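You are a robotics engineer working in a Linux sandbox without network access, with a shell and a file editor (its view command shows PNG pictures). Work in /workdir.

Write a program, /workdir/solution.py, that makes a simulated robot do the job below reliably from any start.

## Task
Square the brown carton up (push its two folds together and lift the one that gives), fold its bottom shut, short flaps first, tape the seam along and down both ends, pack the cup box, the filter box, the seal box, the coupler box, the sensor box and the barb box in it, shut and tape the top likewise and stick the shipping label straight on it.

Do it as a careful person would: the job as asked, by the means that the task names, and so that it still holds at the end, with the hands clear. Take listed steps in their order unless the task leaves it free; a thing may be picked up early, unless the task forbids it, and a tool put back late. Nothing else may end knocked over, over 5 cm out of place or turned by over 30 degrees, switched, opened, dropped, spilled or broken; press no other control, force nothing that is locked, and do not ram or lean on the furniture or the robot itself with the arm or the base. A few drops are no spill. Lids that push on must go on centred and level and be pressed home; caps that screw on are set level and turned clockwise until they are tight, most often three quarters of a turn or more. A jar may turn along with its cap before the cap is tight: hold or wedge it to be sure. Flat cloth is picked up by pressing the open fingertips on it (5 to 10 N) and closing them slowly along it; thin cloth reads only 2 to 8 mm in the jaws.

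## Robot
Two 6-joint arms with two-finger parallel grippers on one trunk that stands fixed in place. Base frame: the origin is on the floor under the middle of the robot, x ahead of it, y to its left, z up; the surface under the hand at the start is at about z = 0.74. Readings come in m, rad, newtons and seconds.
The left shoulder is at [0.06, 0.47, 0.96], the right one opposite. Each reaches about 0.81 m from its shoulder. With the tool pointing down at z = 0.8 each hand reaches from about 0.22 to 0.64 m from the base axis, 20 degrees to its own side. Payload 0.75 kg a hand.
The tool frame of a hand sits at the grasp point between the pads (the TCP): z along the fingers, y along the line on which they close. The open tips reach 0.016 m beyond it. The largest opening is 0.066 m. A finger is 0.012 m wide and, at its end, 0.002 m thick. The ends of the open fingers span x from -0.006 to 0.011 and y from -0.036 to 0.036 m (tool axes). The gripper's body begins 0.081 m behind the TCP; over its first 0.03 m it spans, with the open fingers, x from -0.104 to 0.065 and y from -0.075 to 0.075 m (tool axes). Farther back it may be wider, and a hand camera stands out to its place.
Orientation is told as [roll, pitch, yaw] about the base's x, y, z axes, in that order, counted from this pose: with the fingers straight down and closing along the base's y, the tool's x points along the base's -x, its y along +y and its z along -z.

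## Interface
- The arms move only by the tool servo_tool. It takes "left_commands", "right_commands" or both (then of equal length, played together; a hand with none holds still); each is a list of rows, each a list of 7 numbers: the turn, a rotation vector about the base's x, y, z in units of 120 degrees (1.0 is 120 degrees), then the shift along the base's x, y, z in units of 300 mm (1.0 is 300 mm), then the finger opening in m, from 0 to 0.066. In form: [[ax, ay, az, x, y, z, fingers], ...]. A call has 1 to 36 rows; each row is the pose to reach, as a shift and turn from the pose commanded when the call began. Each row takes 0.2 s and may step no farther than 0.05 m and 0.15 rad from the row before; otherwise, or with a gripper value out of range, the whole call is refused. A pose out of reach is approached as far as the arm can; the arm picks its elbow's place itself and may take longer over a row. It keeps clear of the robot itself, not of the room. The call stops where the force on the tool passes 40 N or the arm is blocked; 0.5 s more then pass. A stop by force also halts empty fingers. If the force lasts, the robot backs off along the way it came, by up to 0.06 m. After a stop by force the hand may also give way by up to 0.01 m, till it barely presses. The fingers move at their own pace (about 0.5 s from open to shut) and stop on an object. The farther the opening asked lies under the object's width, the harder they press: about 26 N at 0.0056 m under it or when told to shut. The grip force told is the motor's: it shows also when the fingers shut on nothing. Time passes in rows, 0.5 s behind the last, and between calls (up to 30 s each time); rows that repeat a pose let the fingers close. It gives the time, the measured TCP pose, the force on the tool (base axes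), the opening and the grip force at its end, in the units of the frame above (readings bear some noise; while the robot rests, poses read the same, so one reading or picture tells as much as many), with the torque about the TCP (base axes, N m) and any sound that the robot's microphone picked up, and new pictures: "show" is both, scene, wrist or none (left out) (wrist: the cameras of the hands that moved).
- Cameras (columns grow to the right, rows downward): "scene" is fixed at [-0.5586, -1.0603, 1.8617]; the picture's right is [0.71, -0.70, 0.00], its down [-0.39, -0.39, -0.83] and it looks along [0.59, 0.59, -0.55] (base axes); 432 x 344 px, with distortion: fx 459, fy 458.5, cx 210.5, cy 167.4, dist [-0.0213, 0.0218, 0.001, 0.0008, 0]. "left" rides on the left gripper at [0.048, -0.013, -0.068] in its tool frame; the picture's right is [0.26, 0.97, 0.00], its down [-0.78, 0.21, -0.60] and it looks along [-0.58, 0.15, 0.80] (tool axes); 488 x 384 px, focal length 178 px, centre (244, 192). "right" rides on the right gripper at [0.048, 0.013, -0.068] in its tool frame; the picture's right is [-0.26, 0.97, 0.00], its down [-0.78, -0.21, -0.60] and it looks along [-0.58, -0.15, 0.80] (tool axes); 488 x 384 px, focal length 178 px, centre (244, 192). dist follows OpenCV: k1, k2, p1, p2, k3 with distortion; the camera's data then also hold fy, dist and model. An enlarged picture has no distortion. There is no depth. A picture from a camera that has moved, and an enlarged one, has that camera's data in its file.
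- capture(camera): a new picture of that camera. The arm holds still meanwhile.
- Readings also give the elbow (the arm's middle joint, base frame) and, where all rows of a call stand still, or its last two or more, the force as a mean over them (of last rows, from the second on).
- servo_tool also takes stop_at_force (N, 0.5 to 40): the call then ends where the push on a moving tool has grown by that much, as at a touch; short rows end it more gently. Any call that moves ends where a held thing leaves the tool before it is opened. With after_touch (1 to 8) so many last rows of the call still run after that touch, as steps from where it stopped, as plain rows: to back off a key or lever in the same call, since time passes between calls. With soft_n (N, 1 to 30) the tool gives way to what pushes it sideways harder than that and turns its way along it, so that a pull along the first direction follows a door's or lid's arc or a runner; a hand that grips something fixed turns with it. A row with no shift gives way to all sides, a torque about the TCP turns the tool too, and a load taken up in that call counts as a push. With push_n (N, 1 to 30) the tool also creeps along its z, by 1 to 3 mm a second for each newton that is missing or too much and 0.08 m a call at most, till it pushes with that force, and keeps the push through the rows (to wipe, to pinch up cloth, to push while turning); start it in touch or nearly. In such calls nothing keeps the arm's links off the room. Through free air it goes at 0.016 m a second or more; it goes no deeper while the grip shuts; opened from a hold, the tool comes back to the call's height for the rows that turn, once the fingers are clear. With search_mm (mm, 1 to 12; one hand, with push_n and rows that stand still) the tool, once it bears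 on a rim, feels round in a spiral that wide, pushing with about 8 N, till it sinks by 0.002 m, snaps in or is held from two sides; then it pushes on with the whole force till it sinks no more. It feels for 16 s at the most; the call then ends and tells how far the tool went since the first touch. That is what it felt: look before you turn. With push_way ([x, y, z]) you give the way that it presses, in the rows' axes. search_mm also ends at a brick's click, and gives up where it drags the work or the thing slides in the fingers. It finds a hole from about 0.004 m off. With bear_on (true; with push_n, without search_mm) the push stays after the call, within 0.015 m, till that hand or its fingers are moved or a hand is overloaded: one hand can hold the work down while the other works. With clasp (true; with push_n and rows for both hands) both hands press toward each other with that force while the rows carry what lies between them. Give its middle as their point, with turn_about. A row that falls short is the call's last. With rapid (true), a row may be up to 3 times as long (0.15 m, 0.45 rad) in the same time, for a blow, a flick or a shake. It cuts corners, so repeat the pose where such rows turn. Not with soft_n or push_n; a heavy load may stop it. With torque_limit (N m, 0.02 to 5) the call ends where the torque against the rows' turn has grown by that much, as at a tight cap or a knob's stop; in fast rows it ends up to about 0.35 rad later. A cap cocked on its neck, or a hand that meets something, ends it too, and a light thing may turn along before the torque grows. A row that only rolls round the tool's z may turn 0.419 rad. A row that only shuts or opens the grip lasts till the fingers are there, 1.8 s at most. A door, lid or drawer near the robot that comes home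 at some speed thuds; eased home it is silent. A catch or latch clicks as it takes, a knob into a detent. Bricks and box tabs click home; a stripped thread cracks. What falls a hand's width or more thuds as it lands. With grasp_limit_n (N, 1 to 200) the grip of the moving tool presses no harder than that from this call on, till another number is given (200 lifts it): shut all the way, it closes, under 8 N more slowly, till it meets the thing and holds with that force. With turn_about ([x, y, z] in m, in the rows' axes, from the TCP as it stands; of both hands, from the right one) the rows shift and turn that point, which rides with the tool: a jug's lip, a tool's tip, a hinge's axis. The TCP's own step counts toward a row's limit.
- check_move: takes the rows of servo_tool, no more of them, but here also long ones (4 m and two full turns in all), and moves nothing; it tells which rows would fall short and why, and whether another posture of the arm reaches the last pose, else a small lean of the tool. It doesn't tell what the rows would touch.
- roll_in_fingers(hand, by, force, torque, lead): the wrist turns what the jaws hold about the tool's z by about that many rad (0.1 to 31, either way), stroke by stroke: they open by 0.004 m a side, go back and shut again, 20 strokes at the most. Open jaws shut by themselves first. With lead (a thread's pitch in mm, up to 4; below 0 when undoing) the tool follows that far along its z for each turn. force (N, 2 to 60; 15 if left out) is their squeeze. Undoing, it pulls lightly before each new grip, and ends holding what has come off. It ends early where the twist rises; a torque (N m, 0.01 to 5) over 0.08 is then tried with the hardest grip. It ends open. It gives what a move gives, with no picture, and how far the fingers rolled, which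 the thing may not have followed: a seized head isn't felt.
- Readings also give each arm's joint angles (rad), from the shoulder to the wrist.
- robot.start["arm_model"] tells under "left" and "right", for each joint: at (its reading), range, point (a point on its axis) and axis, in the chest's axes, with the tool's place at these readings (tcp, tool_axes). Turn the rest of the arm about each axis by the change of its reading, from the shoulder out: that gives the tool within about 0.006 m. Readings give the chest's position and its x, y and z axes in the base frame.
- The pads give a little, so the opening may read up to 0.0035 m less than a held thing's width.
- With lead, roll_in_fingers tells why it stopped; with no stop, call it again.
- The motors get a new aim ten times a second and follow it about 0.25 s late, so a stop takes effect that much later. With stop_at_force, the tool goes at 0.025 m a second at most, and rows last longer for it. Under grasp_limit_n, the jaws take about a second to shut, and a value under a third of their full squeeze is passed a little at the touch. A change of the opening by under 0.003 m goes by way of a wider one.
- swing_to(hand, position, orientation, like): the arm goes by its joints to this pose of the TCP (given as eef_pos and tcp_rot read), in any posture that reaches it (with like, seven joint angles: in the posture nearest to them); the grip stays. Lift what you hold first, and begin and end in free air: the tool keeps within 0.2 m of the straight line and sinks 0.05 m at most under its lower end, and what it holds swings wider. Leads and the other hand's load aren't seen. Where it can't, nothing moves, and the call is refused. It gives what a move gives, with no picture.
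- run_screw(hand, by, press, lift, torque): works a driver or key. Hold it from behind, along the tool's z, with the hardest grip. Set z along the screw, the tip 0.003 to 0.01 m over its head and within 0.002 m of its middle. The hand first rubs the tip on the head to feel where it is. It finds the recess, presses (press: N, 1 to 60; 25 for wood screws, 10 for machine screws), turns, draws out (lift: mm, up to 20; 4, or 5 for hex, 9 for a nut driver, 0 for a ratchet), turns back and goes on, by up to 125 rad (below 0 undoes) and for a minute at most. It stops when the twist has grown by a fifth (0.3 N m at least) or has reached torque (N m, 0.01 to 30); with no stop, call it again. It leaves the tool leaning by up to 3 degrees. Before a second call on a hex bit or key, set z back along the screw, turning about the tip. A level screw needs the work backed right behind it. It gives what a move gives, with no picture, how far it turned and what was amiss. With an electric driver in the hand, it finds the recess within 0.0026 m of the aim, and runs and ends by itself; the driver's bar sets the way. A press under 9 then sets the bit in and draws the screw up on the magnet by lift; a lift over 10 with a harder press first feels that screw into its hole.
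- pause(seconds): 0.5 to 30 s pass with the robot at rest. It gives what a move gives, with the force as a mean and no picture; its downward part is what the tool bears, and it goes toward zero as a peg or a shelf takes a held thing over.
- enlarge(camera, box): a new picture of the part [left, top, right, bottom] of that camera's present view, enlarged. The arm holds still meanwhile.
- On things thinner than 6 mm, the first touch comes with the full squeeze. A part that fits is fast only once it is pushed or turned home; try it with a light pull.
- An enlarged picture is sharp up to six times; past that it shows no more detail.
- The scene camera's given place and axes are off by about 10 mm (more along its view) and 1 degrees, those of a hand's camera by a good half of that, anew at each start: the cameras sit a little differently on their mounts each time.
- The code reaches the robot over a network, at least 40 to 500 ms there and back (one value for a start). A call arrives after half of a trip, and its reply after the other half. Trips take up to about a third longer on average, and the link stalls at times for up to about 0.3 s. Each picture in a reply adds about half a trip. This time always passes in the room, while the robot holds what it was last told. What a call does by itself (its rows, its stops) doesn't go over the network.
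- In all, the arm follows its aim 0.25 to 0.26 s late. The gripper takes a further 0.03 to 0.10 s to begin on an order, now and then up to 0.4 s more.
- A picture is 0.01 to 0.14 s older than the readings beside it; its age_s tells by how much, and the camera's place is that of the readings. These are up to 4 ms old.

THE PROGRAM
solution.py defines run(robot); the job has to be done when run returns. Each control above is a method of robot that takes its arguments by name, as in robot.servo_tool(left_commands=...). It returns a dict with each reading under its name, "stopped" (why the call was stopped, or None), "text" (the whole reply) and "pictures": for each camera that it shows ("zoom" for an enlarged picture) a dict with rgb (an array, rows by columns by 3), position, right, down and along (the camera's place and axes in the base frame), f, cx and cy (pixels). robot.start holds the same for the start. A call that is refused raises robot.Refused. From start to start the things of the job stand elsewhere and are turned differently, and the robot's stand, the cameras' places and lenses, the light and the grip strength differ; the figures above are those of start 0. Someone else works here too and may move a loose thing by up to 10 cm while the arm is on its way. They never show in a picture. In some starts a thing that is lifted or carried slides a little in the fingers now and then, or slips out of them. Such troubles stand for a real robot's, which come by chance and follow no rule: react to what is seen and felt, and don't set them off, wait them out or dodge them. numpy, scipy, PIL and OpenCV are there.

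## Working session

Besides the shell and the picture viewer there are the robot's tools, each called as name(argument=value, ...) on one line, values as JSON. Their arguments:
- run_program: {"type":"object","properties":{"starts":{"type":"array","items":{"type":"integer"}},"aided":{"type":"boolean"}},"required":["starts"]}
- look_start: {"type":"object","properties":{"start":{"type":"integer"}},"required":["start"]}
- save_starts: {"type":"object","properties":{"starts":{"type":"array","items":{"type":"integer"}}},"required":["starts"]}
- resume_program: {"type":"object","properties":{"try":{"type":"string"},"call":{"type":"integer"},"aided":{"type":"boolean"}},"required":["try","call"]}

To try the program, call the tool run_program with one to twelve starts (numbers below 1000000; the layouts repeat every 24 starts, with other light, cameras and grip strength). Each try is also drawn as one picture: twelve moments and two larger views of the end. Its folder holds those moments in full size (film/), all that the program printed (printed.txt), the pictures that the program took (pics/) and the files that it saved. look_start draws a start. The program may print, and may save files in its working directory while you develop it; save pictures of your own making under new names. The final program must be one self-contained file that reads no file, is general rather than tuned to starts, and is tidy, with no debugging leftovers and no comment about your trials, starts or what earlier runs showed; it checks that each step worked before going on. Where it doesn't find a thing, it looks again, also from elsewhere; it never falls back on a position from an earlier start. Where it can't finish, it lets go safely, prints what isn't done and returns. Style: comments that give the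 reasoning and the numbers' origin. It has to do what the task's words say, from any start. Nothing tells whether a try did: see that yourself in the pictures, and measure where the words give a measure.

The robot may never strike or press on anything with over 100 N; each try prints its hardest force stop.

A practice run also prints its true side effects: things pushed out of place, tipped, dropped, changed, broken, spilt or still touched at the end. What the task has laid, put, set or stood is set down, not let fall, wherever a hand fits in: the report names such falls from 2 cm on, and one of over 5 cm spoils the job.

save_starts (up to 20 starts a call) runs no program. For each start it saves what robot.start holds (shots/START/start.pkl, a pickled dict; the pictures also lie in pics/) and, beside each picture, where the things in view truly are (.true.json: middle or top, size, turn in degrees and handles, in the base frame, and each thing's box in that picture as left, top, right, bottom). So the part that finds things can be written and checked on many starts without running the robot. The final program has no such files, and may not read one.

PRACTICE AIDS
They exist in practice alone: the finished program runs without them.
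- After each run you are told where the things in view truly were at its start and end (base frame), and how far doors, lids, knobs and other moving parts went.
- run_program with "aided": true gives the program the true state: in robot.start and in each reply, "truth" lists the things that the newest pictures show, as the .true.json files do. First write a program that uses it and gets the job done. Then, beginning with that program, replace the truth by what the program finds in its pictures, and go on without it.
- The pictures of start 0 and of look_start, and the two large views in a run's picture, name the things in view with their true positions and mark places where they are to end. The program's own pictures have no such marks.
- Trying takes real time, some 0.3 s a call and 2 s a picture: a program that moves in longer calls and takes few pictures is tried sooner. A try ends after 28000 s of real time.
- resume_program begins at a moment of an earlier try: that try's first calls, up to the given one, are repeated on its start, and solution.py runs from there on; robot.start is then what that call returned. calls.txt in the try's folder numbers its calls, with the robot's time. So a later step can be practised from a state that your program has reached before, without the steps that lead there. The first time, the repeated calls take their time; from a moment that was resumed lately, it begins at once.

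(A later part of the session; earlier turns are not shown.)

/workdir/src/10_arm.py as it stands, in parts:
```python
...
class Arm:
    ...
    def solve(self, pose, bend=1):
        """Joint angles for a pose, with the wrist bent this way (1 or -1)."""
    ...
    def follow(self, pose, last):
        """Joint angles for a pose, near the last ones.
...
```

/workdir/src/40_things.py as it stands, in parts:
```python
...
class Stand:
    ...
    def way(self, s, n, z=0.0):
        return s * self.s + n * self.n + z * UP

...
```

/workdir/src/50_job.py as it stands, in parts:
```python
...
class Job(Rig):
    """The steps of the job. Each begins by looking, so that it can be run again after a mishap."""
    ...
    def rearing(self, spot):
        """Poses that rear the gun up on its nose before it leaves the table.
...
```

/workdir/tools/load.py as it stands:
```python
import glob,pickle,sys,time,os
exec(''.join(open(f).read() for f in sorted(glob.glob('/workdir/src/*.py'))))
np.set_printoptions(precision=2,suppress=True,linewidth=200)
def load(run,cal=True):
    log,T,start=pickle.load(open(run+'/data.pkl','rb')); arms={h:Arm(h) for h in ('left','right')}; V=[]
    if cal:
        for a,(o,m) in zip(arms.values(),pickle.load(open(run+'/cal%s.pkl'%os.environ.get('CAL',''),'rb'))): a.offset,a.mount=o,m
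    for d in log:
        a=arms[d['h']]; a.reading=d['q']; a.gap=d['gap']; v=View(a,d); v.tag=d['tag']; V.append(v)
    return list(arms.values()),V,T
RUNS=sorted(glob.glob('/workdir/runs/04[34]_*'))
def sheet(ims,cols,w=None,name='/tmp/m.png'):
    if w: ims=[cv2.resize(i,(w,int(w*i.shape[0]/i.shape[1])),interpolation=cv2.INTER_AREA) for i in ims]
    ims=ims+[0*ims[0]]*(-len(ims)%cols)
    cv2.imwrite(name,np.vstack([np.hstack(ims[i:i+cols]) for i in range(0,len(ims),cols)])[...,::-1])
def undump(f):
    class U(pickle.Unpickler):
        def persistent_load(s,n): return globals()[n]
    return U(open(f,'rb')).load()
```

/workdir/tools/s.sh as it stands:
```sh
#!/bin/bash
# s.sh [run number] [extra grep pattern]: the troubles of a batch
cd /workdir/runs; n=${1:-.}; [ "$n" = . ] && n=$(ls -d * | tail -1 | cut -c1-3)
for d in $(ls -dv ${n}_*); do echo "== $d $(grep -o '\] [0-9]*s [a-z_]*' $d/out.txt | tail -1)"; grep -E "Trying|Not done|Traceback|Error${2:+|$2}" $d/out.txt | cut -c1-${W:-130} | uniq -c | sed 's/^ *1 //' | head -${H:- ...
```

run_program(starts=[1,3,4,6,7,9,10,12,13,14], aided=true)

```text
start 1: the program ran to its end; ended at 1153 s after 403 calls; force stops 0; side effects: none; picture: runs/067_start1/film.png
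truly, at the start (base frame, m): brown carton middle [0.431, 0.071, 0.742], turned -76.0 degrees; cup box middle [0.641, 0.419, 0.765], turned 121.0 degrees; brown carton inside top [0.39, 0.06, 0.823], turned -76.0 degrees; filter box middle [0.597, 0.504, 0.765], turned 114.0 degrees; seal box middle [0.571, 0.381, 0.765], turned 116.0 degrees; coupler box middle [0.526, 0.466, 0.765], turned 123.0 degrees; sensor box middle [0.5, 0.344, 0.765], turned 122.0 degrees; barb box middle [0.455, 0.429, 0.765], turned 115.0 degrees; shipping label middle [0.46, -0.448, 0.815], turned -116.0 degrees; parts board middle [0.555, 0.428, 0.744], turned 118.0 degrees; brown carton left bottom flap middle [0.341, 0.079, 0.748], turned to 0.0 degrees (shut 90.0, open 0.0); brown carton front bottom flap middle [0.345, 0.048, 0.742], turned to 0.0 degrees (shut 90.0, open 0.0); brown carton back bottom flap middle [0.385, -0.106, 0.751], turned to 0.0 degrees (shut 90.0, open 0.0); brown carton left wall middle [0.424, 0.1, 0.748], turned to 2.0 degrees (shut 90.0, open 0.0); brown carton back wall middle [0.471, -0.084, 0.751], turned to 178.0 degrees (shut 90.0, open 0.0); brown carton left top flap middle [0.506, 0.121, 0.748], turned to 0.0 degrees (shut 90.0, open 0.0)
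truly, at the end (base frame, m): brown carton middle [0.453, 0.09, 0.79], turned -94.0 degrees; cup box middle [0.398, 0.042, 0.765], turned 85.0 degrees; brown carton inside top [0.372, 0.096, 0.748], turned -94.0 degrees; filter box middle [0.339, 0.048, 0.765], turned 87.0 degrees; seal box middle [0.404, 0.106, 0.763], turned 89.0 degrees; coupler box middle [0.342, 0.11, 0.763], turned 86.0 degrees; sensor box middle [0.5, 0.344, 0.765], turned 122.0 degrees; barb box middle [0.455, 0.429, 0.765], turned 115.0 degrees; shipping label middle [0.46, -0.448, 0.815], turned -116.0 degrees; brown carton left top flap middle [0.38, 0.227, 0.869], turned to -32.2 degrees (shut 90.0, open 0.0); label feeder middle [0.484, -0.459, 0.777], turned -116.0 degrees; brown carton left wall middle [0.38, 0.205, 0.79], turned to 88.3 degrees (shut 90.0, open 0.0); red tape gun middle [0.407, -0.271, 0.769], turned -7.0 degrees; brown carton back top flap middle [0.262, 0.099, 0.868], turned to -42.3 degrees (shut 90.0, open 0.0); parts board middle [0.555, 0.428, 0.744], turned 118.0 degrees
truly, parts that move: brown carton left bottom flap turns from 90 (shut) to 0 (open) degrees: 0 at the start, -2.6 to 93.4 on the way, 89.7 at the end; brown carton front bottom flap turns from 90 (shut) to 0 (open) degrees: 0 at the start, -0.8 to 90.3 on the way, 89.9 at the end; brown carton back bottom flap turns from 90 (shut) to 0 (open) degrees: 0 at the start, -3.7 to 90.3 on the way, 89.9 at the end; brown carton left wall turns from 90 (shut) to 0 (open) degrees: 2 at the start, 2 to 122.4 on the way, 88.3 at the end; brown carton back wall turns from 90 (shut) to 0 (open) degrees: 178 at the start, 45 to 178 on the way, 91.7 at the end; brown carton left top flap turns from 90 (shut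) to 0 (open) degrees: 0 at the start, -57.2 to 0 on the way, -32.2 at the end; brown carton front top flap turns from 90 (shut) to 0 (open) degrees: 0 at the start, -86.4 to 0.4 on the way, -44.4 at the end; brown carton right top flap turns from 90 (shut) to 0 (open) degrees: -0 at the start, -55.9 to -0 on the way, -31.1 at the end

start 3: the program ran to its end; ended at 865 s after 327 calls; force stops 0; side effects: none; picture: runs/067_start3/film.png
truly, at the start (base frame, m): cup box middle [0.478, 0.458, 0.765], turned -41.0 degrees; brown carton inside top [0.417, 0.096, 0.823], turned -87.0 degrees; filter box middle [0.547, 0.391, 0.765], turned -48.0 degrees; seal box middle [0.534, 0.515, 0.765], turned -46.0 degrees; coupler box middle [0.603, 0.449, 0.765], turned -39.0 degrees; sensor box middle [0.589, 0.573, 0.765], turned -40.0 degrees; barb box middle [0.658, 0.507, 0.765], turned -47.0 degrees; shipping label middle [0.418, -0.452, 0.815], turned -88.0 degrees; brown carton back bottom flap middle [0.379, -0.066, 0.751], turned to 0.0 degrees (shut 90.0, open 0.0); brown carton front bottom flap middle [0.371, 0.093, 0.742], turned to 0.0 degrees (shut 90.0, open 0.0); brown carton left bottom flap middle [0.373, 0.124, 0.748], turned to 0.0 degrees (shut 90.0, open 0.0); brown carton back wall middle [0.468, -0.062, 0.751], turned to 178.0 degrees (shut 90.0, open 0.0); brown carton left wall middle [0.458, 0.128, 0.748], turned to 2.0 degrees (shut 90.0, open 0.0); brown carton back top flap middle [0.557, -0.057, 0.751], turned to 0.0 degrees (shut 90.0, open 0.0); brown carton front top flap middle [0.548, 0.103, 0.742], turned to 0.0 degrees (shut 90.0, open 0.0); brown carton left top flap middle [0.543, 0.133, 0.748],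 turned to 0.0 degrees (shut 90.0, open 0.0)
truly, at the end (base frame, m): brown carton middle [0.46, 0.096, 0.79], turned -93.0 degrees; cup box middle [0.401, 0.046, 0.765], turned -93.0 degrees; filter box middle [0.344, 0.049, 0.765], turned -92.0 degrees; seal box middle [0.404, 0.113, 0.763], turned -90.0 degrees; sensor box middle [0.589, 0.573, 0.765], turned -40.0 degrees; barb box middle [0.658, 0.507, 0.765], turned -47.0 degrees; shipping label middle [0.418, -0.452, 0.815], turned -88.0 degrees; brown carton left top flap middle [0.385, 0.232, 0.869], turned to -31.7 degrees (shut 90.0, open 0.0); label feeder middle [0.444, -0.451, 0.777], turned -88.0 degrees; brown carton left wall middle [0.384, 0.211, 0.79], turned to 88.5 degrees (shut 90.0, open 0.0); brown carton back top flap middle [0.268, 0.104, 0.868], turned to -42.6 degrees (shut 90.0, open 0.0); red tape gun middle [0.448, -0.251, 0.769], turned 2.0 degrees; parts board middle [0.563, 0.476, 0.744], turned -44.0 degrees; brown carton front top flap middle [0.488, 0.095, 0.868], turned to -43.5 degrees (shut 90.0, open 0.0)
truly, parts that move: brown carton back bottom flap turns from 90 (shut) to 0 (open) degrees: 0 at the start, -1.7 to 90.3 on the way, 89.9 at the end; brown carton front bottom flap turns from 90 (shut) to 0 (open) degrees: 0 at the start, 0 to 90.3 on the way, 89.9 at the end; brown carton left bottom flap turns from 90 (shut) to 0 (open) degrees: 0 at the start, -0.9 to 93.8 on the way, 89.7 at the end; brown carton back wall turns from 90 (shut) to 0 (open) degrees: 178 at the start, 45 to 178 on the way, 91.5 at the end; brown carton left wall turns from 90 (shut) to 0 (open) degrees: 2 at the start, 2 to 118.3 on the way, 88.5 at the end; brown carton back top flap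 turns from 90 (shut) to 0 (open) degrees: 0 at the start, -84.8 to 0.7 on the way, -42.6 at the end; brown carton front top flap turns from 90 (shut) to 0 (open) degrees: 0 at the start, -86.4 to 0.9 on the way, -43.5 at the end; brown carton left top flap turns from 90 (shut) to 0 (open) degrees: 0 at the start, -60.4 to 0 on the way, -31.7 at the end

start 4: the program ran to its end; ended at 900 s after 326 calls; force stops 0; side effects: none; picture: runs/067_start4/film.png
truly, at the start (base frame, m): cup box middle [0.569, 0.304, 0.765], turned 72.0 degrees; brown carton inside top [0.446, 0.065, 0.823], turned -96.0 degrees; filter box middle [0.603, 0.394, 0.765], turned 65.0 degrees; seal box middle [0.494, 0.333, 0.765], turned 67.0 degrees; coupler box middle [0.529, 0.423, 0.765], turned 74.0 degrees; sensor box middle [0.42, 0.362, 0.765], turned 73.0 degrees; barb box middle [0.454, 0.451, 0.765], turned 66.0 degrees; shipping label middle [0.541, -0.46, 0.815], turned -81.0 degrees; brown carton back bottom flap middle [0.382, -0.089, 0.751], turned to 0.0 degrees (shut 90.0, open 0.0); brown carton right bottom flap middle [0.382, -0.12, 0.745], turned to -0.0 degrees (shut 90.0, open 0.0); brown carton front bottom flap middle [0.399, 0.07, 0.742], turned to 0.0 degrees (shut 90.0, open 0.0); brown carton left bottom flap middle [0.406, 0.099, 0.748], turned to 0.0 degrees (shut 90.0, open 0.0); brown carton back wall middle [0.47, -0.099, 0.751], turned to 178.0 degrees (shut 90.0, open 0.0); brown carton right wall middle [0.467, -0.129, 0.745], turned to 2.0 degrees (shut 90.0, open 0.0); brown carton left wall middle [0.491, 0.09, 0.748], turned to 2.0 degrees (shut 90.0, open 0.0); brown carton back top flap middle [0.558, -0.108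, 0.751], turned to 0.0 degrees (shut 90.0, open 0.0)
truly, at the end (base frame, m): brown carton middle [0.497, 0.069, 0.79], turned -92.0 degrees; filter box middle [0.383, 0.02, 0.765], turned 89.0 degrees; seal box middle [0.449, 0.081, 0.763], turned -92.0 degrees; coupler box middle [0.386, 0.083, 0.763], turned 89.0 degrees; sensor box middle [0.42, 0.362, 0.765], turned 73.0 degrees; barb box middle [0.454, 0.451, 0.765], turned 66.0 degrees; shipping label middle [0.541, -0.46, 0.815], turned -81.0 degrees; brown carton left top flap middle [0.419, 0.204, 0.868], turned to -33.1 degrees (shut 90.0, open 0.0); label feeder middle [0.567, -0.456, 0.777], turned -81.0 degrees; parts board middle [0.519, 0.375, 0.744], turned 69.0 degrees; brown carton left wall middle [0.419, 0.182, 0.79], turned to 88.6 degrees (shut 90.0, open 0.0); brown carton back top flap middle [0.305, 0.072, 0.867], turned to -44.4 degrees (shut 90.0, open 0.0); red tape gun middle [0.546, -0.285, 0.769], turned -6.0 degrees
truly, parts that move: brown carton back bottom flap turns from 90 (shut) to 0 (open) degrees: 0 at the start, -4 to 90.3 on the way, 89.9 at the end; brown carton right bottom flap turns from 90 (shut) to 0 (open) degrees: -0 at the start, -5.4 to 97.4 on the way, 89.7 at the end; brown carton front bottom flap turns from 90 (shut) to 0 (open) degrees: 0 at the start, 0 to 90.3 on the way, 89.9 at the end; brown carton left bottom flap turns from 90 (shut) to 0 (open) degrees: 0 at the start, -5.9 to 96.1 on the way, 89.7 at the end; brown carton back wall turns from 90 (shut) to 0 (open) degrees: 178 at the start, 45 to 178 on the way, 91.4 at the end; brown carton right wall turns from 90 (shut) to 0 (open) degrees: 2 at the start, 2 to 135 on the way, 88.6 at the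 end; brown carton left wall turns from 90 (shut) to 0 (open) degrees: 2 at the start, 2 to 123.9 on the way, 88.6 at the end; brown carton back top flap turns from 90 (shut) to 0 (open) degrees: 0 at the start, -87.4 to 1.3 on the way, -44.4 at the end

start 6: the program ran to its end; ended at 1030 s after 397 calls; force stops 0; side effects: none; picture: runs/067_start6/film.png
truly, at the start (base frame, m): brown carton middle [0.444, 0.104, 0.742], turned -99.0 degrees; cup box middle [0.437, 0.527, 0.765], turned -139.0 degrees; brown carton inside top [0.402, 0.11, 0.823], turned -99.0 degrees; filter box middle [0.361, 0.468, 0.765], turned -146.0 degrees; seal box middle [0.486, 0.465, 0.765], turned -144.0 degrees; coupler box middle [0.411, 0.405, 0.765], turned -137.0 degrees; sensor box middle [0.536, 0.402, 0.765], turned -138.0 degrees; barb box middle [0.461, 0.342, 0.765], turned -145.0 degrees; shipping label middle [0.41, -0.472, 0.815], turned -78.0 degrees; brown carton back bottom flap middle [0.33, -0.04, 0.751], turned to 0.0 degrees (shut 90.0, open 0.0); brown carton front bottom flap middle [0.356, 0.118, 0.742], turned to 0.0 degrees (shut 90.0, open 0.0); brown carton back wall middle [0.418, -0.054, 0.751], turned to 178.0 degrees (shut 90.0, open 0.0); brown carton left bottom flap middle [0.365, 0.147, 0.748], turned to 0.0 degrees (shut 90.0, open 0.0); parts board middle [0.444, 0.441, 0.744], turned -142.0 degrees; brown carton left wall middle [0.449, 0.133, 0.748], turned to 2.0 degrees (shut 90.0, open 0.0); brown carton back top flap middle [0.506, -0.069, 0.751], turned to 0.0 degrees (shut 90.0, open 0.0)
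truly, at the end (base frame, m): brown carton middle [0.335, -0.093, 0.868], turned -27.0 degrees; cup box middle [0.437, 0.527, 0.765], turned -139.0 degrees; brown carton inside top [0.371, -0.02, 0.911], turned -27.0 degrees; filter box middle [0.361, 0.468, 0.765], turned -146.0 degrees; seal box middle [0.486, 0.465, 0.765], turned -144.0 degrees; coupler box middle [0.411, 0.405, 0.765], turned -137.0 degrees; sensor box middle [0.536, 0.402, 0.765], turned -138.0 degrees; barb box middle [0.461, 0.342, 0.765], turned -145.0 degrees; shipping label middle [0.41, -0.472, 0.815], turned -78.0 degrees; label feeder middle [0.436, -0.467, 0.777], turned -78.0 degrees; parts board middle [0.444, 0.441, 0.744], turned -142.0 degrees; red tape gun middle [0.471, -0.259, 0.769], turned 4.0 degrees; brown carton front bottom flap middle [0.353, -0.057, 0.917], turned to 90.0 degrees (shut 90.0, open 0.0); brown carton right bottom flap middle [0.437, -0.052, 0.913], turned to 89.7 degrees (shut 90.0, open 0.0)
truly, parts that move: brown carton back bottom flap turns from 90 (shut) to 0 (open) degrees: 0 at the start, -3.2 to 90.3 on the way, 90 at the end; brown carton front bottom flap turns from 90 (shut) to 0 (open) degrees: 0 at the start, 0 to 90.3 on the way, 90 at the end; brown carton back wall turns from 90 (shut) to 0 (open) degrees: 178 at the start, 45 to 178 on the way, 91.7 at the end; brown carton left bottom flap turns from 90 (shut) to 0 (open) degrees: 0 at the start, -3.8 to 93.3 on the way, 89.7 at the end; brown carton left wall turns from 90 (shut) to 0 (open) degrees: 2 at the start, 2 to 120.8 on the way, 88.3 at the end; brown carton back top flap turns from 90 (shut) to 0 (open) degrees: 0 at the start, -0.3 to 0 on the way, -0.3 at the end; brown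 carton left top flap turns from 90 (shut) to 0 (open) degrees: 0 at the start, 0 to 0.5 on the way, 0.2 at the end; brown carton front top flap turns from 90 (shut) to 0 (open) degrees: 0 at the start, 0 to 0 on the way, 0 at the end

start 7: the program ran to its end; ended at 706 s after 303 calls; force stops 0; side effects: none; picture: runs/067_start7/film.png
truly, at the start (base frame, m): cup box middle [0.495, 0.463, 0.765], turned -90.0 degrees; brown carton inside top [0.438, 0.127, 0.823], turned -93.0 degrees; filter box middle [0.49, 0.367, 0.765], turned -97.0 degrees; seal box middle [0.575, 0.458, 0.765], turned -95.0 degrees; coupler box middle [0.57, 0.363, 0.765], turned -88.0 degrees; sensor box middle [0.655, 0.454, 0.765], turned -89.0 degrees; barb box middle [0.65, 0.358, 0.765], turned -96.0 degrees; shipping label middle [0.428, -0.396, 0.815], turned -88.0 degrees; brown carton back bottom flap middle [0.384, -0.03, 0.751], turned to 0.0 degrees (shut 90.0, open 0.0); brown carton right bottom flap middle [0.386, -0.06, 0.745], turned to -0.0 degrees (shut 90.0, open 0.0); brown carton front bottom flap middle [0.391, 0.13, 0.742], turned to 0.0 degrees (shut 90.0, open 0.0); brown carton left bottom flap middle [0.397, 0.159, 0.748], turned to 0.0 degrees (shut 90.0, open 0.0); brown carton back wall middle [0.473, -0.034, 0.751], turned to 178.0 degrees (shut 90.0, open 0.0); parts board middle [0.564, 0.411, 0.744], turned -93.0 degrees; brown carton right wall middle [0.471, -0.065, 0.745], turned to 2.0 degrees (shut 90.0, open 0.0); brown carton left wall middle [0.481, 0.155, 0.748], turned to 2.0 degrees (shut 90.0, open 0.0)
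truly, at the end (base frame, m): brown carton middle [0.295, 0.007, 0.869], turned -62.0 degrees; cup box middle [0.495, 0.463, 0.765], turned -90.0 degrees; brown carton inside top [0.368, 0.045, 0.911], turned -62.0 degrees; filter box middle [0.49, 0.367, 0.765], turned -97.0 degrees; seal box middle [0.575, 0.458, 0.765], turned -95.0 degrees; coupler box middle [0.57, 0.363, 0.765], turned -88.0 degrees; sensor box middle [0.655, 0.454, 0.765], turned -89.0 degrees; barb box middle [0.65, 0.358, 0.765], turned -96.0 degrees; shipping label middle [0.428, -0.396, 0.815], turned -88.0 degrees; label feeder middle [0.453, -0.395, 0.777], turned -88.0 degrees; brown carton left wall middle [0.315, 0.144, 0.869], turned to 89.7 degrees (shut 90.0, open 0.0); brown carton left bottom flap middle [0.334, 0.108, 0.915], turned to 87.4 degrees (shut 90.0, open 0.0); brown carton back bottom flap middle [0.412, 0.068, 0.942], turned to 52.0 degrees (shut 90.0, open 0.0); parts board middle [0.564, 0.411, 0.744], turned -93.0 degrees; brown carton left top flap middle [0.315, 0.144, 0.784], turned to -0.0 degrees (shut 90.0, open 0.0); brown carton back wall middle [0.44, 0.083, 0.869], turned to 90.3 degrees (shut 90.0, open 0.0)
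truly, parts that move: brown carton back bottom flap turns from 90 (shut) to 0 (open) degrees: 0 at the start, -3.7 to 90.3 on the way, 52 at the end; brown carton right bottom flap turns from 90 (shut) to 0 (open) degrees: -0 at the start, -4.8 to 96.7 on the way, 87.7 at the end; brown carton front bottom flap turns from 90 (shut) to 0 (open) degrees: 0 at the start, 0 to 90.3 on the way, 57.7 at the end; brown carton left bottom flap turns from 90 (shut) to 0 (open) degrees: 0 at the start, -4 to 92.3 on the way, 87.4 at the end; brown carton back wall turns from 90 (shut) to 0 (open) degrees: 178 at the start, 45 to 178 on the way, 90.3 at the end; brown carton right wall turns from 90 (shut) to 0 (open) degrees: 2 at the start, 2 to 135 on the way, 89.5 at the end; brown carton left wall turns from 90 (shut) to 0 (open) degrees: 2 at the start, 2 to 120.6 on the way, 89.7 at the end; brown carton left top flap turns from 90 (shut) to 0 (open) degrees: 0 at the start, 0 to 0 on the way, -0 at the end

start 9: the program ran to its end; ended at 779 s after 357 calls; force stops 0; side effects: none; picture: runs/067_start9/film.png
truly, at the start (base frame, m): brown carton middle [0.418, 0.127, 0.742], turned -89.0 degrees; cup box middle [0.605, 0.436, 0.765], turned 126.0 degrees; brown carton inside top [0.376, 0.126, 0.823], turned -89.0 degrees; filter box middle [0.553, 0.517, 0.765], turned 119.0 degrees; seal box middle [0.538, 0.393, 0.765], turned 121.0 degrees; coupler box middle [0.486, 0.473, 0.765], turned 128.0 degrees; sensor box middle [0.471, 0.349, 0.765], turned 127.0 degrees; barb box middle [0.419, 0.429, 0.765], turned 120.0 degrees; shipping label middle [0.504, -0.39, 0.815], turned -84.0 degrees; brown carton back bottom flap middle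 [0.332, -0.034, 0.751], turned to 0.0 degrees (shut 90.0, open 0.0); brown carton front bottom flap middle [0.329, 0.126, 0.742], turned to 0.0 degrees (shut 90.0, open 0.0); brown carton left bottom flap middle [0.333, 0.156, 0.748], turned to 0.0 degrees (shut 90.0, open 0.0); brown carton back wall middle [0.421, -0.033, 0.751], turned to 178.0 degrees (shut 90.0, open 0.0); parts board middle [0.519, 0.437, 0.744], turned 123.0 degrees; brown carton left wall middle [0.418, 0.157, 0.748], turned to 2.0 degrees (shut 90.0, open 0.0); brown carton back top flap middle [0.509, -0.032, 0.751], turned to 0.0 degrees (shut 90.0, open 0.0)
truly, at the end (base frame, m): brown carton middle [0.287, 0.033, 0.869], turned -43.0 degrees; cup box middle [0.605, 0.436, 0.765], turned 126.0 degrees; brown carton inside top [0.342, 0.093, 0.911], turned -43.0 degrees; filter box middle [0.553, 0.517, 0.765], turned 119.0 degrees; seal box middle [0.538, 0.393, 0.765], turned 121.0 degrees; coupler box middle [0.486, 0.473, 0.765], turned 128.0 degrees; sensor box middle [0.471, 0.349, 0.765], turned 127.0 degrees; barb box middle [0.419, 0.429, 0.765], turned 120.0 degrees; shipping label middle [0.504, -0.39, 0.815], turned -84.0 degrees; brown carton left bottom flap middle [0.29, 0.141, 0.915], turned to 87.2 degrees (shut 90.0, open 0.0); brown carton back bottom flap middle [0.376, 0.13, 0.942], turned to 51.5 degrees (shut 90.0, open 0.0); brown carton left wall middle [0.26, 0.169, 0.869], turned to 89.9 degrees (shut 90.0, open 0.0); brown carton back wall middle [0.398, 0.153, 0.869], turned to 90.1 degrees (shut 90.0, open 0.0); label feeder middle [0.53, -0.387, 0.777], turned -84.0 degrees; parts board middle [0.519, 0.437, 0.744], turned 123.0 degrees; brown carton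 front bottom flap middle [0.308, 0.056, 0.942], turned to 51.5 degrees (shut 90.0, open 0.0)
truly, parts that move: brown carton back bottom flap turns from 90 (shut) to 0 (open) degrees: 0 at the start, 0 to 90.3 on the way, 51.5 at the end; brown carton front bottom flap turns from 90 (shut) to 0 (open) degrees: 0 at the start, 0 to 90.3 on the way, 51.5 at the end; brown carton left bottom flap turns from 90 (shut) to 0 (open) degrees: 0 at the start, -0.6 to 90.7 on the way, 87.2 at the end; brown carton back wall turns from 90 (shut) to 0 (open) degrees: 178 at the start, 45 to 178 on the way, 90.1 at the end; brown carton left wall turns from 90 (shut) to 0 (open) degrees: 2 at the start, 2 to 112.9 on the way, 89.9 at the end; brown carton back top flap turns from 90 (shut) to 0 (open) degrees: 0 at the start, 0 to 0.5 on the way, 0.5 at the end; brown carton left top flap turns from 90 (shut) to 0 (open) degrees: 0 at the start, 0 to 0 on the way, 0 at the end; brown carton front top flap turns from 90 (shut) to 0 (open) degrees: 0 at the start, 0 to 0.1 on the way, 0 at the end

start 10: the program ran to its end; ended at 1075 s after 384 calls; force stops 0; side effects: none; picture: runs/067_start10/film.png
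truly, at the start (base frame, m): brown carton middle [0.379, 0.09, 0.742], turned -90.0 degrees; cup box middle [0.592, 0.485, 0.765], turned -171.0 degrees; brown carton inside top [0.336, 0.09, 0.823], turned -90.0 degrees; filter box middle [0.497, 0.474, 0.765], turned -178.0 degrees; seal box middle [0.601, 0.405, 0.765], turned -176.0 degrees; coupler box middle [0.505, 0.395, 0.765], turned -169.0 degrees; sensor box middle [0.609, 0.326, 0.765], turned -170.0 degrees; barb box middle [0.514, 0.315, 0.765], turned -177.0 degrees; shipping label middle [0.422, -0.43, 0.815], turned -90.0 degrees; brown carton front bottom flap middle [0.29, 0.09, 0.742], turned to 0.0 degrees (shut 90.0, open 0.0); brown carton back bottom flap middle [0.29, -0.07, 0.751], turned to 0.0 degrees (shut 90.0, open 0.0); brown carton left bottom flap middle [0.294, 0.12, 0.748], turned to 0.0 degrees (shut 90.0, open 0.0); brown carton back wall middle [0.378, -0.07, 0.751], turned to 178.0 degrees (shut 90.0, open 0.0); brown carton left wall middle [0.378, 0.12, 0.748], turned to 2.0 degrees (shut 90.0, open 0.0); brown carton right bottom flap middle [0.294, -0.1, 0.745], turned to -0.0 degrees (shut 90.0, open 0.0); brown carton right wall middle [0.378, -0.1, 0.745], turned to 2.0 degrees (shut 90.0, open 0.0)
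truly, at the end (base frame, m): brown carton middle [0.453, 0.067, 0.79], turned -94.0 degrees; sensor box middle [0.609, 0.326, 0.765], turned -170.0 degrees; barb box middle [0.514, 0.315, 0.765], turned -177.0 degrees; shipping label middle [0.422, -0.43, 0.815], turned -90.0 degrees; brown carton left top flap middle [0.379, 0.204, 0.869], turned to -32.0 degrees (shut 90.0, open 0.0); label feeder middle [0.448, -0.43, 0.777], turned -90.0 degrees; red tape gun middle [0.41, -0.282, 0.769], turned 6.0 degrees; brown carton left wall middle [0.379, 0.182, 0.79], turned to 88.5 degrees (shut 90.0, open 0.0); parts board middle [0.552, 0.408, 0.744], turned -174.0 degrees; brown carton back top flap middle [0.262, 0.076, 0.868], turned to -43.5 degrees (shut 90.0, open 0.0); brown carton right top flap middle [0.363, -0.062, 0.869], turned to -31.4 degrees (shut 90.0, open 0.0)
truly, parts that move: brown carton front bottom flap turns from 90 (shut) to 0 (open) degrees: 0 at the start, 0 to 90.3 on the way, 89.9 at the end; brown carton back bottom flap turns from 90 (shut) to 0 (open) degrees: 0 at the start, -1.4 to 90.3 on the way, 89.9 at the end; brown carton left bottom flap turns from 90 (shut) to 0 (open) degrees: 0 at the start, -2.7 to 92.7 on the way, 89.7 at the end; brown carton back wall turns from 90 (shut) to 0 (open) degrees: 178 at the start, 45 to 178 on the way, 91.5 at the end; brown carton left wall turns from 90 (shut) to 0 (open) degrees: 2 at the start, 2 to 124.5 on the way, 88.5 at the end; brown carton right bottom flap turns from 90 (shut) to 0 (open) degrees: -0 at the start, -2.4 to 96.8 on the way, 89.7 at the end; brown carton right wall turns from 90 (shut) to 0 (open) degrees: 2 at the start, 2 to 135 on the way, 88.5 at the end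; brown carton left top flap turns from 90 (shut) to 0 (open) degrees: 0 at the start, -62.7 to 0 on the way, -32 at the end

start 12: the program ran to its end; ended at 798 s after 327 calls; force stops 0; side effects: none; picture: runs/067_start12/film.png
truly, at the start (base frame, m): brown carton middle [0.384, 0.071, 0.742], turned -89.0 degrees; cup box middle [0.457, 0.41, 0.765], turned -65.0 degrees; brown carton inside top [0.342, 0.07, 0.823], turned -89.0 degrees; filter box middle [0.493, 0.321, 0.765], turned -72.0 degrees; seal box middle [0.531, 0.44, 0.765], turned -70.0 degrees; coupler box middle [0.567, 0.351, 0.765], turned -63.0 degrees; sensor box middle [0.606, 0.47, 0.765], turned -64.0 degrees; barb box middle [0.641, 0.381, 0.765], turned -71.0 degrees; shipping label middle [0.415, -0.519, 0.815], turned -106.0 degrees; brown carton front bottom flap middle [0.295, 0.069, 0.742], turned to 0.0 degrees (shut 90.0, open 0.0); brown carton left bottom flap middle [0.299, 0.1, 0.748], turned to 0.0 degrees (shut 90.0, open 0.0); brown carton back bottom flap middle [0.297, -0.091, 0.751], turned to 0.0 degrees (shut 90.0, open 0.0); brown carton left wall middle [0.384, 0.101, 0.748], turned to 2.0 degrees (shut 90.0, open 0.0); brown carton right bottom flap middle [0.302, -0.121, 0.745], turned to -0.0 degrees (shut 90.0, open 0.0); brown carton back wall middle [0.386, -0.089, 0.751], turned to 178.0 degrees (shut 90.0, open 0.0); brown carton right wall middle [0.387, -0.12, 0.745], turned to 2.0 degrees (shut 90.0, open 0.0)
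truly, at the end (base frame, m): brown carton middle [0.456, 0.06, 0.79], turned -93.0 degrees; seal box middle [0.401, 0.073, 0.763], turned -90.0 degrees; coupler box middle [0.342, 0.074, 0.763], turned -93.0 degrees; sensor box middle [0.606, 0.47, 0.765], turned -64.0 degrees; barb box middle [0.641, 0.381, 0.765], turned -71.0 degrees; shipping label middle [0.415, -0.519, 0.815], turned -106.0 degrees; label feeder middle [0.44, -0.526, 0.777], turned -106.0 degrees; red tape gun middle [0.442, -0.324, 0.769], turned 3.0 degrees; brown carton left wall middle [0.378, 0.173, 0.79], turned to 87.9 degrees (shut 90.0, open 0.0); parts board middle [0.542, 0.393, 0.744], turned -68.0 degrees; brown carton back top flap middle [0.265, 0.063, 0.868], turned to -42.0 degrees (shut 90.0, open 0.0); brown carton right top flap middle [0.369, -0.072, 0.869], turned to -32.2 degrees (shut 90.0, open 0.0)
truly, parts that move: brown carton front bottom flap turns from 90 (shut) to 0 (open) degrees: 0 at the start, -0.8 to 90.3 on the way, 89.9 at the end; brown carton left bottom flap turns from 90 (shut) to 0 (open) degrees: 0 at the start, -2.4 to 94.1 on the way, 89.7 at the end; brown carton back bottom flap turns from 90 (shut) to 0 (open) degrees: 0 at the start, -4.3 to 90.3 on the way, 89.9 at the end; brown carton left wall turns from 90 (shut) to 0 (open) degrees: 2 at the start, 2 to 125.8 on the way, 87.9 at the end; brown carton right bottom flap turns from 90 (shut) to 0 (open) degrees: -0 at the start, -2.1 to 95.7 on the way, 89.7 at the end; brown carton back wall turns from 90 (shut) to 0 (open) degrees: 178 at the start, 45 to 178 on the way, 92.1 at the end; brown carton right wall turns from 90 (shut) to 0 (open) degrees: 2 at the start, 2 to 135 on the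 way, 87.9 at the end; brown carton left top flap turns from 90 (shut) to 0 (open) degrees: 0 at the start, -70.5 to 0 on the way, -34.5 at the end

start 13: the program ran to its end; ended at 839 s after 328 calls; force stops 0; side effects: none; picture: runs/067_start13/film.png
truly, at the start (base frame, m): brown carton middle [0.409, -0.036, 0.742], turned -65.0 degrees; cup box middle [0.46, 0.257, 0.765], turned -22.0 degrees; brown carton inside top [0.371, -0.054, 0.823], turned -65.0 degrees; filter box middle [0.546, 0.216, 0.765], turned -29.0 degrees; seal box middle [0.494, 0.33, 0.765], turned -27.0 degrees; coupler box middle [0.581, 0.288, 0.765], turned -20.0 degrees; sensor box middle [0.528, 0.402, 0.765], turned -21.0 degrees; barb box middle [0.615, 0.361, 0.765], turned -28.0 degrees; shipping label middle [0.454, -0.542, 0.815], turned -105.0 degrees; parts board middle [0.534, 0.302, 0.744], turned -25.0 degrees; brown carton left bottom flap middle [0.319, -0.045, 0.748], turned to 0.0 degrees (shut 90.0, open 0.0); brown carton front bottom flap middle [0.329, -0.074, 0.742], turned to 0.0 degrees (shut 90.0, open 0.0); brown carton left wall middle [0.396, -0.009, 0.748], turned to 2.0 degrees (shut 90.0, open 0.0); brown carton left top flap middle [0.473, 0.027, 0.748], turned to 0.0 degrees (shut 90.0, open 0.0); brown carton back bottom flap middle [0.397, -0.219, 0.751], turned to 0.0 degrees (shut 90.0, open 0.0); brown carton front top flap middle [0.489, 0.002, 0.742], turned to 0.0 degrees (shut 90.0, open 0.0)
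truly, at the end (base frame, m): brown carton middle [0.452, -0.009, 0.79], turned -93.0 degrees; filter box middle [0.338, -0.054, 0.765], turned -93.0 degrees; coupler box middle [0.342, 0.006, 0.763], turned -94.0 degrees; sensor box middle [0.528, 0.402, 0.765], turned -21.0 degrees; barb box middle [0.615, 0.361, 0.765], turned -28.0 degrees; shipping label middle [0.454, -0.542, 0.815], turned -105.0 degrees; label feeder middle [0.479, -0.549, 0.777], turned -105.0 degrees; brown carton right top flap middle [0.363, -0.14, 0.869], turned to -32.6 degrees (shut 90.0, open 0.0); brown carton left top flap middle [0.377, 0.127, 0.869], turned to -32.2 degrees (shut 90.0, open 0.0); red tape gun middle [0.48, -0.355, 0.769], turned -3.0 degrees; parts board middle [0.534, 0.302, 0.744], turned -25.0 degrees
truly, parts that move: brown carton left bottom flap turns from 90 (shut) to 0 (open) degrees: 0 at the start, -4.5 to 93.5 on the way, 89.7 at the end; brown carton front bottom flap turns from 90 (shut) to 0 (open) degrees: 0 at the start, -0.7 to 90.3 on the way, 89.9 at the end; brown carton left wall turns from 90 (shut) to 0 (open) degrees: 2 at the start, 2 to 123.7 on the way, 88.4 at the end; brown carton left top flap turns from 90 (shut) to 0 (open) degrees: 0 at the start, -62.1 to 0 on the way, -32.2 at the end; brown carton back bottom flap turns from 90 (shut) to 0 (open) degrees: 0 at the start, -4.5 to 90.3 on the way, 89.9 at the end; brown carton front top flap turns from 90 (shut) to 0 (open) degrees: 0 at the start, -86.4 to 0.1 on the way, -44 at the end; brown carton back wall turns from 90 (shut) to 0 (open) degrees: 178 at the start, 45 to 178 on the way, 91.6 at the end; brown carton back top flap turns from 90 (shut) to 0 (open) degrees: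 0 at the start, -86.3 to 0.9 on the way, -43.3 at the end

start 14: the program ran to its end; ended at 856 s after 326 calls; force stops 0; side effects: none; picture: runs/067_start14/film.png
truly, at the start (base frame, m): cup box middle [0.569, 0.465, 0.765], turned -74.0 degrees; brown carton inside top [0.415, 0.162, 0.823], turned -91.0 degrees; filter box middle [0.59, 0.371, 0.765], turned -81.0 degrees; seal box middle [0.647, 0.482, 0.765], turned -79.0 degrees; coupler box middle [0.668, 0.389, 0.765], turned -72.0 degrees; sensor box middle [0.725, 0.5, 0.765], turned -73.0 degrees; barb box middle [0.746, 0.406, 0.765], turned -80.0 degrees; shipping label middle [0.503, -0.415, 0.815], turned -114.0 degrees; brown carton back bottom flap middle [0.366, 0.003, 0.751], turned to 0.0 degrees (shut 90.0, open 0.0); brown carton back wall middle [0.454, 0.001, 0.751], turned to 178.0 degrees (shut 90.0, open 0.0); brown carton front bottom flap middle [0.369, 0.162, 0.742], turned to 0.0 degrees (shut 90.0, open 0.0); brown carton left bottom flap middle [0.373, 0.193, 0.748], turned to 0.0 degrees (shut 90.0, open 0.0); brown carton left wall middle [0.458, 0.191, 0.748], turned to 2.0 degrees (shut 90.0, open 0.0); brown carton back top flap middle [0.543, -0.001, 0.751], turned to 0.0 degrees (shut 90.0, open 0.0); brown carton left top flap middle [0.543, 0.189, 0.748], turned to 0.0 degrees (shut 90.0, open 0.0); brown carton front top flap middle [0.546, 0.159, 0.742], turned to 0.0 degrees (shut 90.0, open 0.0)
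truly, at the end (base frame, m): brown carton middle [0.457, 0.096, 0.79], turned -92.0 degrees; cup box middle [0.401, 0.046, 0.765], turned -92.0 degrees; brown carton inside top [0.376, 0.098, 0.748], turned -92.0 degrees; filter box middle [0.342, 0.048, 0.765], turned -90.0 degrees; seal box middle [0.403, 0.105, 0.763], turned -90.0 degrees; coupler box middle [0.342, 0.108, 0.763], turned -92.0 degrees; sensor box middle [0.725, 0.5, 0.765], turned -73.0 degrees; barb box middle [0.746, 0.406, 0.765], turned -80.0 degrees; shipping label middle [0.503, -0.415, 0.815], turned -114.0 degrees; brown carton left top flap middle [0.379, 0.231, 0.868], turned to -34.4 degrees (shut 90.0, open 0.0); label feeder middle [0.527, -0.426, 0.777], turned -114.0 degrees; brown carton left wall middle [0.379, 0.208, 0.79], turned to 88.5 degrees (shut 90.0, open 0.0); brown carton back top flap middle [0.266, 0.098, 0.868], turned to -42.8 degrees (shut 90.0, open 0.0); brown carton front top flap middle [0.486, 0.095, 0.867], turned to -45.3 degrees (shut 90.0, open 0.0); brown carton left bottom flap middle [0.379, 0.167, 0.746], turned to 89.7 degrees (shut 90.0, open 0.0)
truly, parts that move: brown carton back bottom flap turns from 90 (shut) to 0 (open) degrees: 0 at the start, -3.5 to 90.3 on the way, 89.9 at the end; brown carton back wall turns from 90 (shut) to 0 (open) degrees: 178 at the start, 45 to 178 on the way, 91.5 at the end; brown carton front bottom flap turns from 90 (shut) to 0 (open) degrees: 0 at the start, -0.2 to 90.3 on the way, 89.9 at the end; brown carton left bottom flap turns from 90 (shut) to 0 (open) degrees: 0 at the start, -2.2 to 94.4 on the way, 89.7 at the end; brown carton left wall turns from 90 (shut) to 0 (open) degrees: 2 at the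 start, 2 to 123.1 on the way, 88.5 at the end; brown carton back top flap turns from 90 (shut) to 0 (open) degrees: 0 at the start, -85 to 1.2 on the way, -42.8 at the end; brown carton left top flap turns from 90 (shut) to 0 (open) degrees: 0 at the start, -68.7 to 0 on the way, -34.4 at the end; brown carton front top flap turns from 90 (shut) to 0 (open) degrees: 0 at the start, -89.5 to 0.1 on the way, -45.3 at the end
```

```bash
cd /workdir; tools/s.sh . '   label'
```

```text
== 067_start1 ] 1070s pack
Trying to shut and tape the bottom: the tape gun slipped out.
Trying to pack the coupler box: the coupler box is not in its place.
      2 Trying to pack the coupler box: the coupler box is not to be seen as it should be.
Not done: pack the coupler box; pack the sensor box; pack the barb box; bring it to the gun again; shut and tape the top; stick th
== 067_start3 ] 785s pack
Trying to pack the coupler box: the coupler box is not in its place.
      2 Trying to pack the coupler box: the coupler box is not to be seen as it should be.
Not done: pack the coupler box; pack the sensor box; pack the barb box; bring it to the gun again; shut and tape the top; stick th
== 067_start4 ] 814s pack
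Trying to pack the coupler box: the coupler box is not in its place.
      2 Trying to pack the coupler box: the coupler box is not to be seen as it should be.
Not done: pack the coupler box; pack the sensor box; pack the barb box; bring it to the gun again; shut and tape the top; stick th
== 067_start6 ] 996s put_gun_back
      3 Trying to shut and tape the bottom: the tape does not cover the whole seam.
Not done: shut and tape the bottom; bring it between the arms; turn it over; spread the top flaps; pack the cup box; pack the filt
== 067_start7 ] 636s hold_seam
Trying to shut and tape the bottom: no tape came off the roll.
      3 Trying to pick up the tape gun: the tape gun is not to be seen as it should be.
Trying to shut and tape the bottom: the tape gun cannot be picked up.
      3 Trying to pick up the tape gun: the tape gun is not to be seen as it should be.
Trying to shut and tape the bottom: the tape gun cannot be picked up.
Not done: shut and tape the bottom; bring it between the arms; turn it over; spread the top flaps; pack the cup box; pack the filt
== 067_start9 ] 713s hold_seam
Trying to square the carton up: the carton is not square.
Trying to shut and tape the bottom: no tape came off the roll.
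      3 Trying to pick up the tape gun: the tape gun is not to be seen as it should be.
Trying to shut and tape the bottom: the tape gun cannot be picked up.
      3 Trying to pick up the tape gun: the tape gun is not to be seen as it should be.
Trying to shut and tape the bottom: the tape gun cannot be picked up.
Not done: shut and tape the bottom; bring it between the arms; turn it over; spread the top flaps; pack the cup box; pack the filt
== 067_start10 ] 994s pack
Trying to shut and tape the bottom: no tape came off the roll.
Trying to pack the coupler box: the coupler box is not in its place.
      2 Trying to pack the coupler box: the coupler box is not to be seen as it should be.
Not done: pack the coupler box; pack the sensor box; pack the barb box; bring it to the gun again; shut and tape the top; stick th
== 067_start12 ] 728s pack
Trying to pack the coupler box: the coupler box is not in its place.
      2 Trying to pack the coupler box: the coupler box is not to be seen as it should be.
Not done: pack the coupler box; pack the sensor box; pack the barb box; bring it to the gun again; shut and tape the top; stick th
== 067_start13 ] 765s pack
Trying to pack the coupler box: the coupler box is not in its place.
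      2 Trying to pack the coupler box: the coupler box is not to be seen as it should be.
Not done: pack the coupler box; pack the sensor box; pack the barb box; bring it to the gun again; shut and tape the top; stick th
== 067_start14 ] 777s pack
Trying to pack the coupler box: the coupler box is not in its place.
      2 Trying to pack the coupler box: the coupler box is not to be seen as it should be.
Not done: pack the coupler box; pack the sensor box; pack the barb box; bring it to the gun again; shut and tape the top; stick th
```

```bash
cd /workdir && mkdir -p bak && cp -r src bak/src067; for s in 3 12 13; do grep -h "packed" runs/067_start$s/out.txt | tr '\n' ' '; echo; done; for s in 1 7 9 10 6; do echo "== $s"; sed -n '/hold_seam/,/Trying to shut/p' runs/067_start$s/out.txt | sed '/Trying to shut/q' | sed 's/ dq0.0[0-9]//g' | cut -c1-190; done; grep -h "tape \[" runs/067_start{3,4,12,13,14}/out.txt
```

```text
   packed [-4.  2.] 2 0.74    packed [-4.  0.] 3 0.72    packed [ 1. -2.] 2 0.43    packed [25. 13.] 63 0.02 
   packed [-5.  4.] 1 0.7    packed [-3. -2.] 3 0.81    packed [-0. -1.] 2 0.39    packed [43.  4.] -29 -0.01 
   packed [-3.  1.] -1 0.86    packed [-1. -1.] 1 0.84    packed [3. 2.] 0 0.52    packed [22. 15.] 50 0.04 
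== 1
    [135] hold_seam:484 l 10 6 5 g66
[140] 372s hold_seam C 340 -70 869 y-34 t90 b[shut] t[-0 - - -]
[151] 419s take_gun C 339 -72 869 y-34 t90 GUN -6 -8 d1 p1
   seat -3 -1 d0.5 p0.0 true -5 -7 d1.3 p0.9 q0.89
 r r r <3 p-4> r r rr rr <2 p0> <3 p0> r rr rr r <2 p-0> r r r <7 p0> snap   seat -3 2 d1.0 p0.0 true -4 -6 d0.3 p1.4 q0.90
[192] 538s run_tape C 341 -68 869 y-33 t90 GUN -5 -7 d0 p1
  [196] stopped in row 27 (right hand): the held thing left the tool; the commanded pose is now the measured one
!! put_gun_back: the tape gun slipped out
Trying to shut and tape the bottom: the tape gun slipped out.
== 7
[159] 373s hold_seam C 341 -61 869 y-33 t90 b[shut] t[-0 - - -]
    [168] take_gun:509 r 66 72 -64 dq0.38 g22
    [169] take_gun:510 r 72 83 -70 dq4.08 g22
[170] 418s take_gun C 340 -63 869 y-33 t90 GUN -16 -9 d0 p1
    [171] run_tape:594 r 61 113 -66 dq3.67 g22
   seat -13 3 d1.0 p0.0 true -15 -8 d-0.1 p0.4 q0.86
    [173] run_tape:596 r 54 108 -75 dq3.55 g22
    [174] roll:572 r 23 133 -71 dq3.56 g22
    [175] roll:572 r 24 130 -75 dq3.54 g22
    [176] roll:572 r 24 130 -76 dq3.54 g22
    [177] roll:572 r 26 131 -72 dq3.55 g22
    [178] roll:572 r 29 133 -70 dq3.58 g22
    [179] roll:572 r 29 133 -67 dq3.61 g22
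 <15 p-0>    [180] ease:583 r 57 109 -68 dq3.60 g22
    [182] run_tape:600 r 50 106 -65 dq3.17 g22
    [183] roll:572 r 47 104 -80 dq3.17 g22
    [184] roll:572 r 52 105 -65 dq3.13 g22
    [185] roll:572 r 76 86 -67 dq3.11 g22
    [186] roll:572 r 103 67 -65 dq3.04 g22
    [187] roll:572 r 116 60 -67 dq2.93 g26
 <15 p13>!! run_tape: no tape came off the roll
Trying to shut and tape the bottom: no tape came off the roll.
== 9
[213] 465s hold_seam C 347 -49 869 y-31 t90 b[shut] t[-0 - - -]
    [222] take_gun:509 r 69 77 -66 dq0.42 g22
    [223] take_gun:510 r 81 -361 -42 dq4.07 g22
[224] 500s take_gun C 346 -51 869 y-31 t90 GUN -5 4 d0 p1
    [225] run_tape:594 r 171 -414 -12 dq4.72 g22
   seat -1 7 d1.5 p0.0 true -6 5 d0.8 p-0.2 q0.83
    [227] run_tape:596 r 199 -424 44 dq4.59 g22
    [228] roll:572 r 183 -393 23 dq4.53 g22
    [229] roll:572 r 182 -395 20 dq4.46 g22
    [230] roll:572 r 183 -395 21 dq4.45 g22
    [231] roll:572 r 183 -396 17 dq4.34 g22
    [232] roll:572 r 183 -396 17 dq4.21 g22
    [233] roll:572 r 182 -396 19 dq4.07 g22
 <-15 p-0>    [234] ease:583 r 198 -431 43 dq4.08 g22
    [236] run_tape:600 r 216 -441 97 dq3.70 g22
    [237] roll:572 r 215 -444 98 dq3.65 g22
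    [238] roll:572 r 212 -444 87 dq3.36 g22
    [239] roll:572 r 215 -445 96 dq3.46 g22
    [240] roll:572 r 214 -446 99 dq3.36 g22
    [241] roll:572 r 215 -443 101 dq2.83 g22
 <-15 p-0>!! run_tape: no tape came off the roll
Trying to shut and tape the bottom: no tape came off the roll.
== 10
    [135] hold_seam:484 l 10 6 5 g66
[140] 364s hold_seam C 351 -63 869 y-30 t90 b[shut] t[-0 - - -]
[151] 412s take_gun C 350 -65 869 y-30 t90 GUN -4 6 d1 p-0
   seat -0 -4 d-0.2 p0.0 true -5 7 d1.1 p-0.5 q0.81
 r <3 p-9> snap <-0 p1>!! run_tape: no tape came off the roll
Trying to shut and tape the bottom: no tape came off the roll.
== 6
    [132] hold_seam:479 l -11 -15 -7 dq0.77 g9
    [133] hold_seam:480 l -7 -9 -3 dq0.97 g9
    [134] hold_seam:481 l -12 -17 2 dq1.69 g9
    [135] hold_seam:484 l 7 -3 0 dq1.95 g65
    [136] hold_seam:485 l 4 -7 8 dq2.28 g65
[140] 307s hold_seam C 334 -94 865 y-31 t89 b[shut]
[151] 350s take_gun C 334 -95 865 y-30 t88 GUN -5 4 d1 p-0
   seat -1 -4 d-0.2 p0.0 true -7 4 d0.4 p0.1 q0.85
 r r <3 p-12> r r rr r <-0 p0> <1 p0>    [170] run_tape:607 l -15 -20 -1 dq2.42 g66
    [171] run_tape:608 l -30 14 12 dq2.60 g0
 r    [172] run_tape:609 l -31 15 5 dq2.58 g0
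 rr    [176] roll:572 r 17 -9 -0 g22
 <-1 p-0>    [177] ease:583 r 18 -9 1 g22
 snap    [179] run_tape:613 r 31 -8 44 g32
    [180] roll:572 r 32 -9 44 g32
    [181] roll:572 r 25 -11 9 g22
    [182] roll:572 r 6 7 45 g30
    [183] roll:572 r 25 -10 12 g26
    [184] roll:572 r 4 7 41 g29
    [185] roll:572 r 23 -9 15 g29
 <15 p27>    [186] ease:583 r 24 5 43 g39
    [188] run_tape:620 r 12 -5 4 g22
   seat 10 1 d1.5 p0.0 true 8 7 d2.0 p-0.8 q0.85
    [192] run_tape:627 l -32 -3 -3 dq2.60 g0
[193] 466s run_tape C 336 -91 868 y-27 t90 GUN 10 7 d2 p-1
[202] 499s put_gun_back
    [204] view:59 l -37 0 -13 dq2.55 g66
    [208] check_tape:633 l -36 -10 -5 dq3.33 g66
   tape [13 14 17 16  2  0  0  0  0  1  1  1] 1.0
   tape [29 29 29 29 28 28 27 28 29 15 15 15] 0.96
!! check_tape: the tape does not cover the whole seam
Trying to shut and tape the bottom: the tape does not cover the whole seam.
   tape [22 23 24 25 25 26 24 24 24 23 22 21] 1.0
   tape [31 30 29 29 28 28 27 27 28 17 15 16] 0.94
   tape [22 23 24 24 25 25 25 24 25 17 17 17] 1.0
   tape [30 30 29 28 28 28 29 30 31 15 13 13] 1.0
   tape [24 25 25 26 27 26 25 25 25 22 20 20] 0.98
   tape [31 31 31 30 29 27 27 28 29 16 15 15] 0.96
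   tape [22 23 24 24 24 25 24 23 23 21 20 20] 1.0
   tape [28 30 29 28 27 26 27 27 28 15 15 16] 0.96
   tape [22 23 23 24 24 24 24 23 23 25 23 22] 0.98
   tape [30 29 30 29 28 28 29 28 29 15 15 15] 1.0
```

```bash
cd /workdir && sed -n '167,169p' runs/067_start7/calls.txt | cut -c1-300; grep -c dq runs/067_*/out.txt; grep -ho "[a-z_]*:[0-9]* .*dq\(0\.[2-9]\|[1-9]\)[0-9.]*" runs/067_start{1,3,4,10,12,13,14}/out.txt | cut -c1-90 | head -20; sed -n '/fold_short/,/hold_seam:479/p' runs/067_start6/out.txt | head -8 | cut -c1-150; python3 - <<'E'
exec(open('/workdir/tools/load.py').read())
for f in ('067_start7_170','067_start9_224','067_start10_151'):
    d,n,T,t,q=undump('states/%s.pkl'%f); r=d['right']; print(f,'read',r.reading,'plan',r.posture.q,'off',r.offset,d['gun'])
    J=Job.__new__(Job); J.__dict__.update(d); way=J.rearing(J.gun); q=r.solve(way[0])
    for p in way: q=r.follow(p,q)
    print('   end of rearing',q)
E
```

```text
167 404.0 s servo_tool
168 408.5 s servo_tool
169 417.5 s servo_tool
runs/067_start1/out.txt:2
runs/067_start10/out.txt:1
runs/067_start12/out.txt:2
runs/067_start13/out.txt:4
runs/067_start14/out.txt:6
runs/067_start3/out.txt:1
runs/067_start4/out.txt:5
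runs/067_start6/out.txt:24
runs/067_start7/out.txt:32
runs/067_start9/out.txt:38
[120] 258s fold_short_flaps C 342 -68 869 y-35 t90 b[92 97 0 -0]
    [132] hold_seam:479 l -11 -15 -7 dq0.77 g9
067_start7_170 read [ 0.29  0.35  1.94  2.82  0.96 -2.31] plan [ 0.1   0.    1.9  -1.15 -0.4   1.7 ] off [-0.02 -0.   -0.01  0.09 -0.03 -0.07] [ 0.44 -0.24 -4.1 ]
   end of rearing [ 0.13  0.34  1.76  1.44  1.04 -2.7 ]
067_start9_224 read [ 0.04  0.08  1.87  1.23  0.02 -2.38] plan [ 0.1   0.    1.9  -1.15 -0.4   1.7 ] off [ 0.02  0.01  0.   -0.05  0.    0.01] [ 0.42 -0.25 -3.32]
   end of rearing [ 0.1   0.33  1.82  1.45  1.07 -2.76]
067_start10_151 read [ 0.09 -0.01  1.89 -1.12 -0.41  1.77] plan [ 0.1   0.    1.9  -1.15 -0.4   1.7 ] off [ 0.01  0.01  0.   -0.05  0.02 -0.05] [ 0.37 -0.31  5.97]
   end of rearing [-0.02  0.24  1.95  1.32  1.29 -2.85]
```

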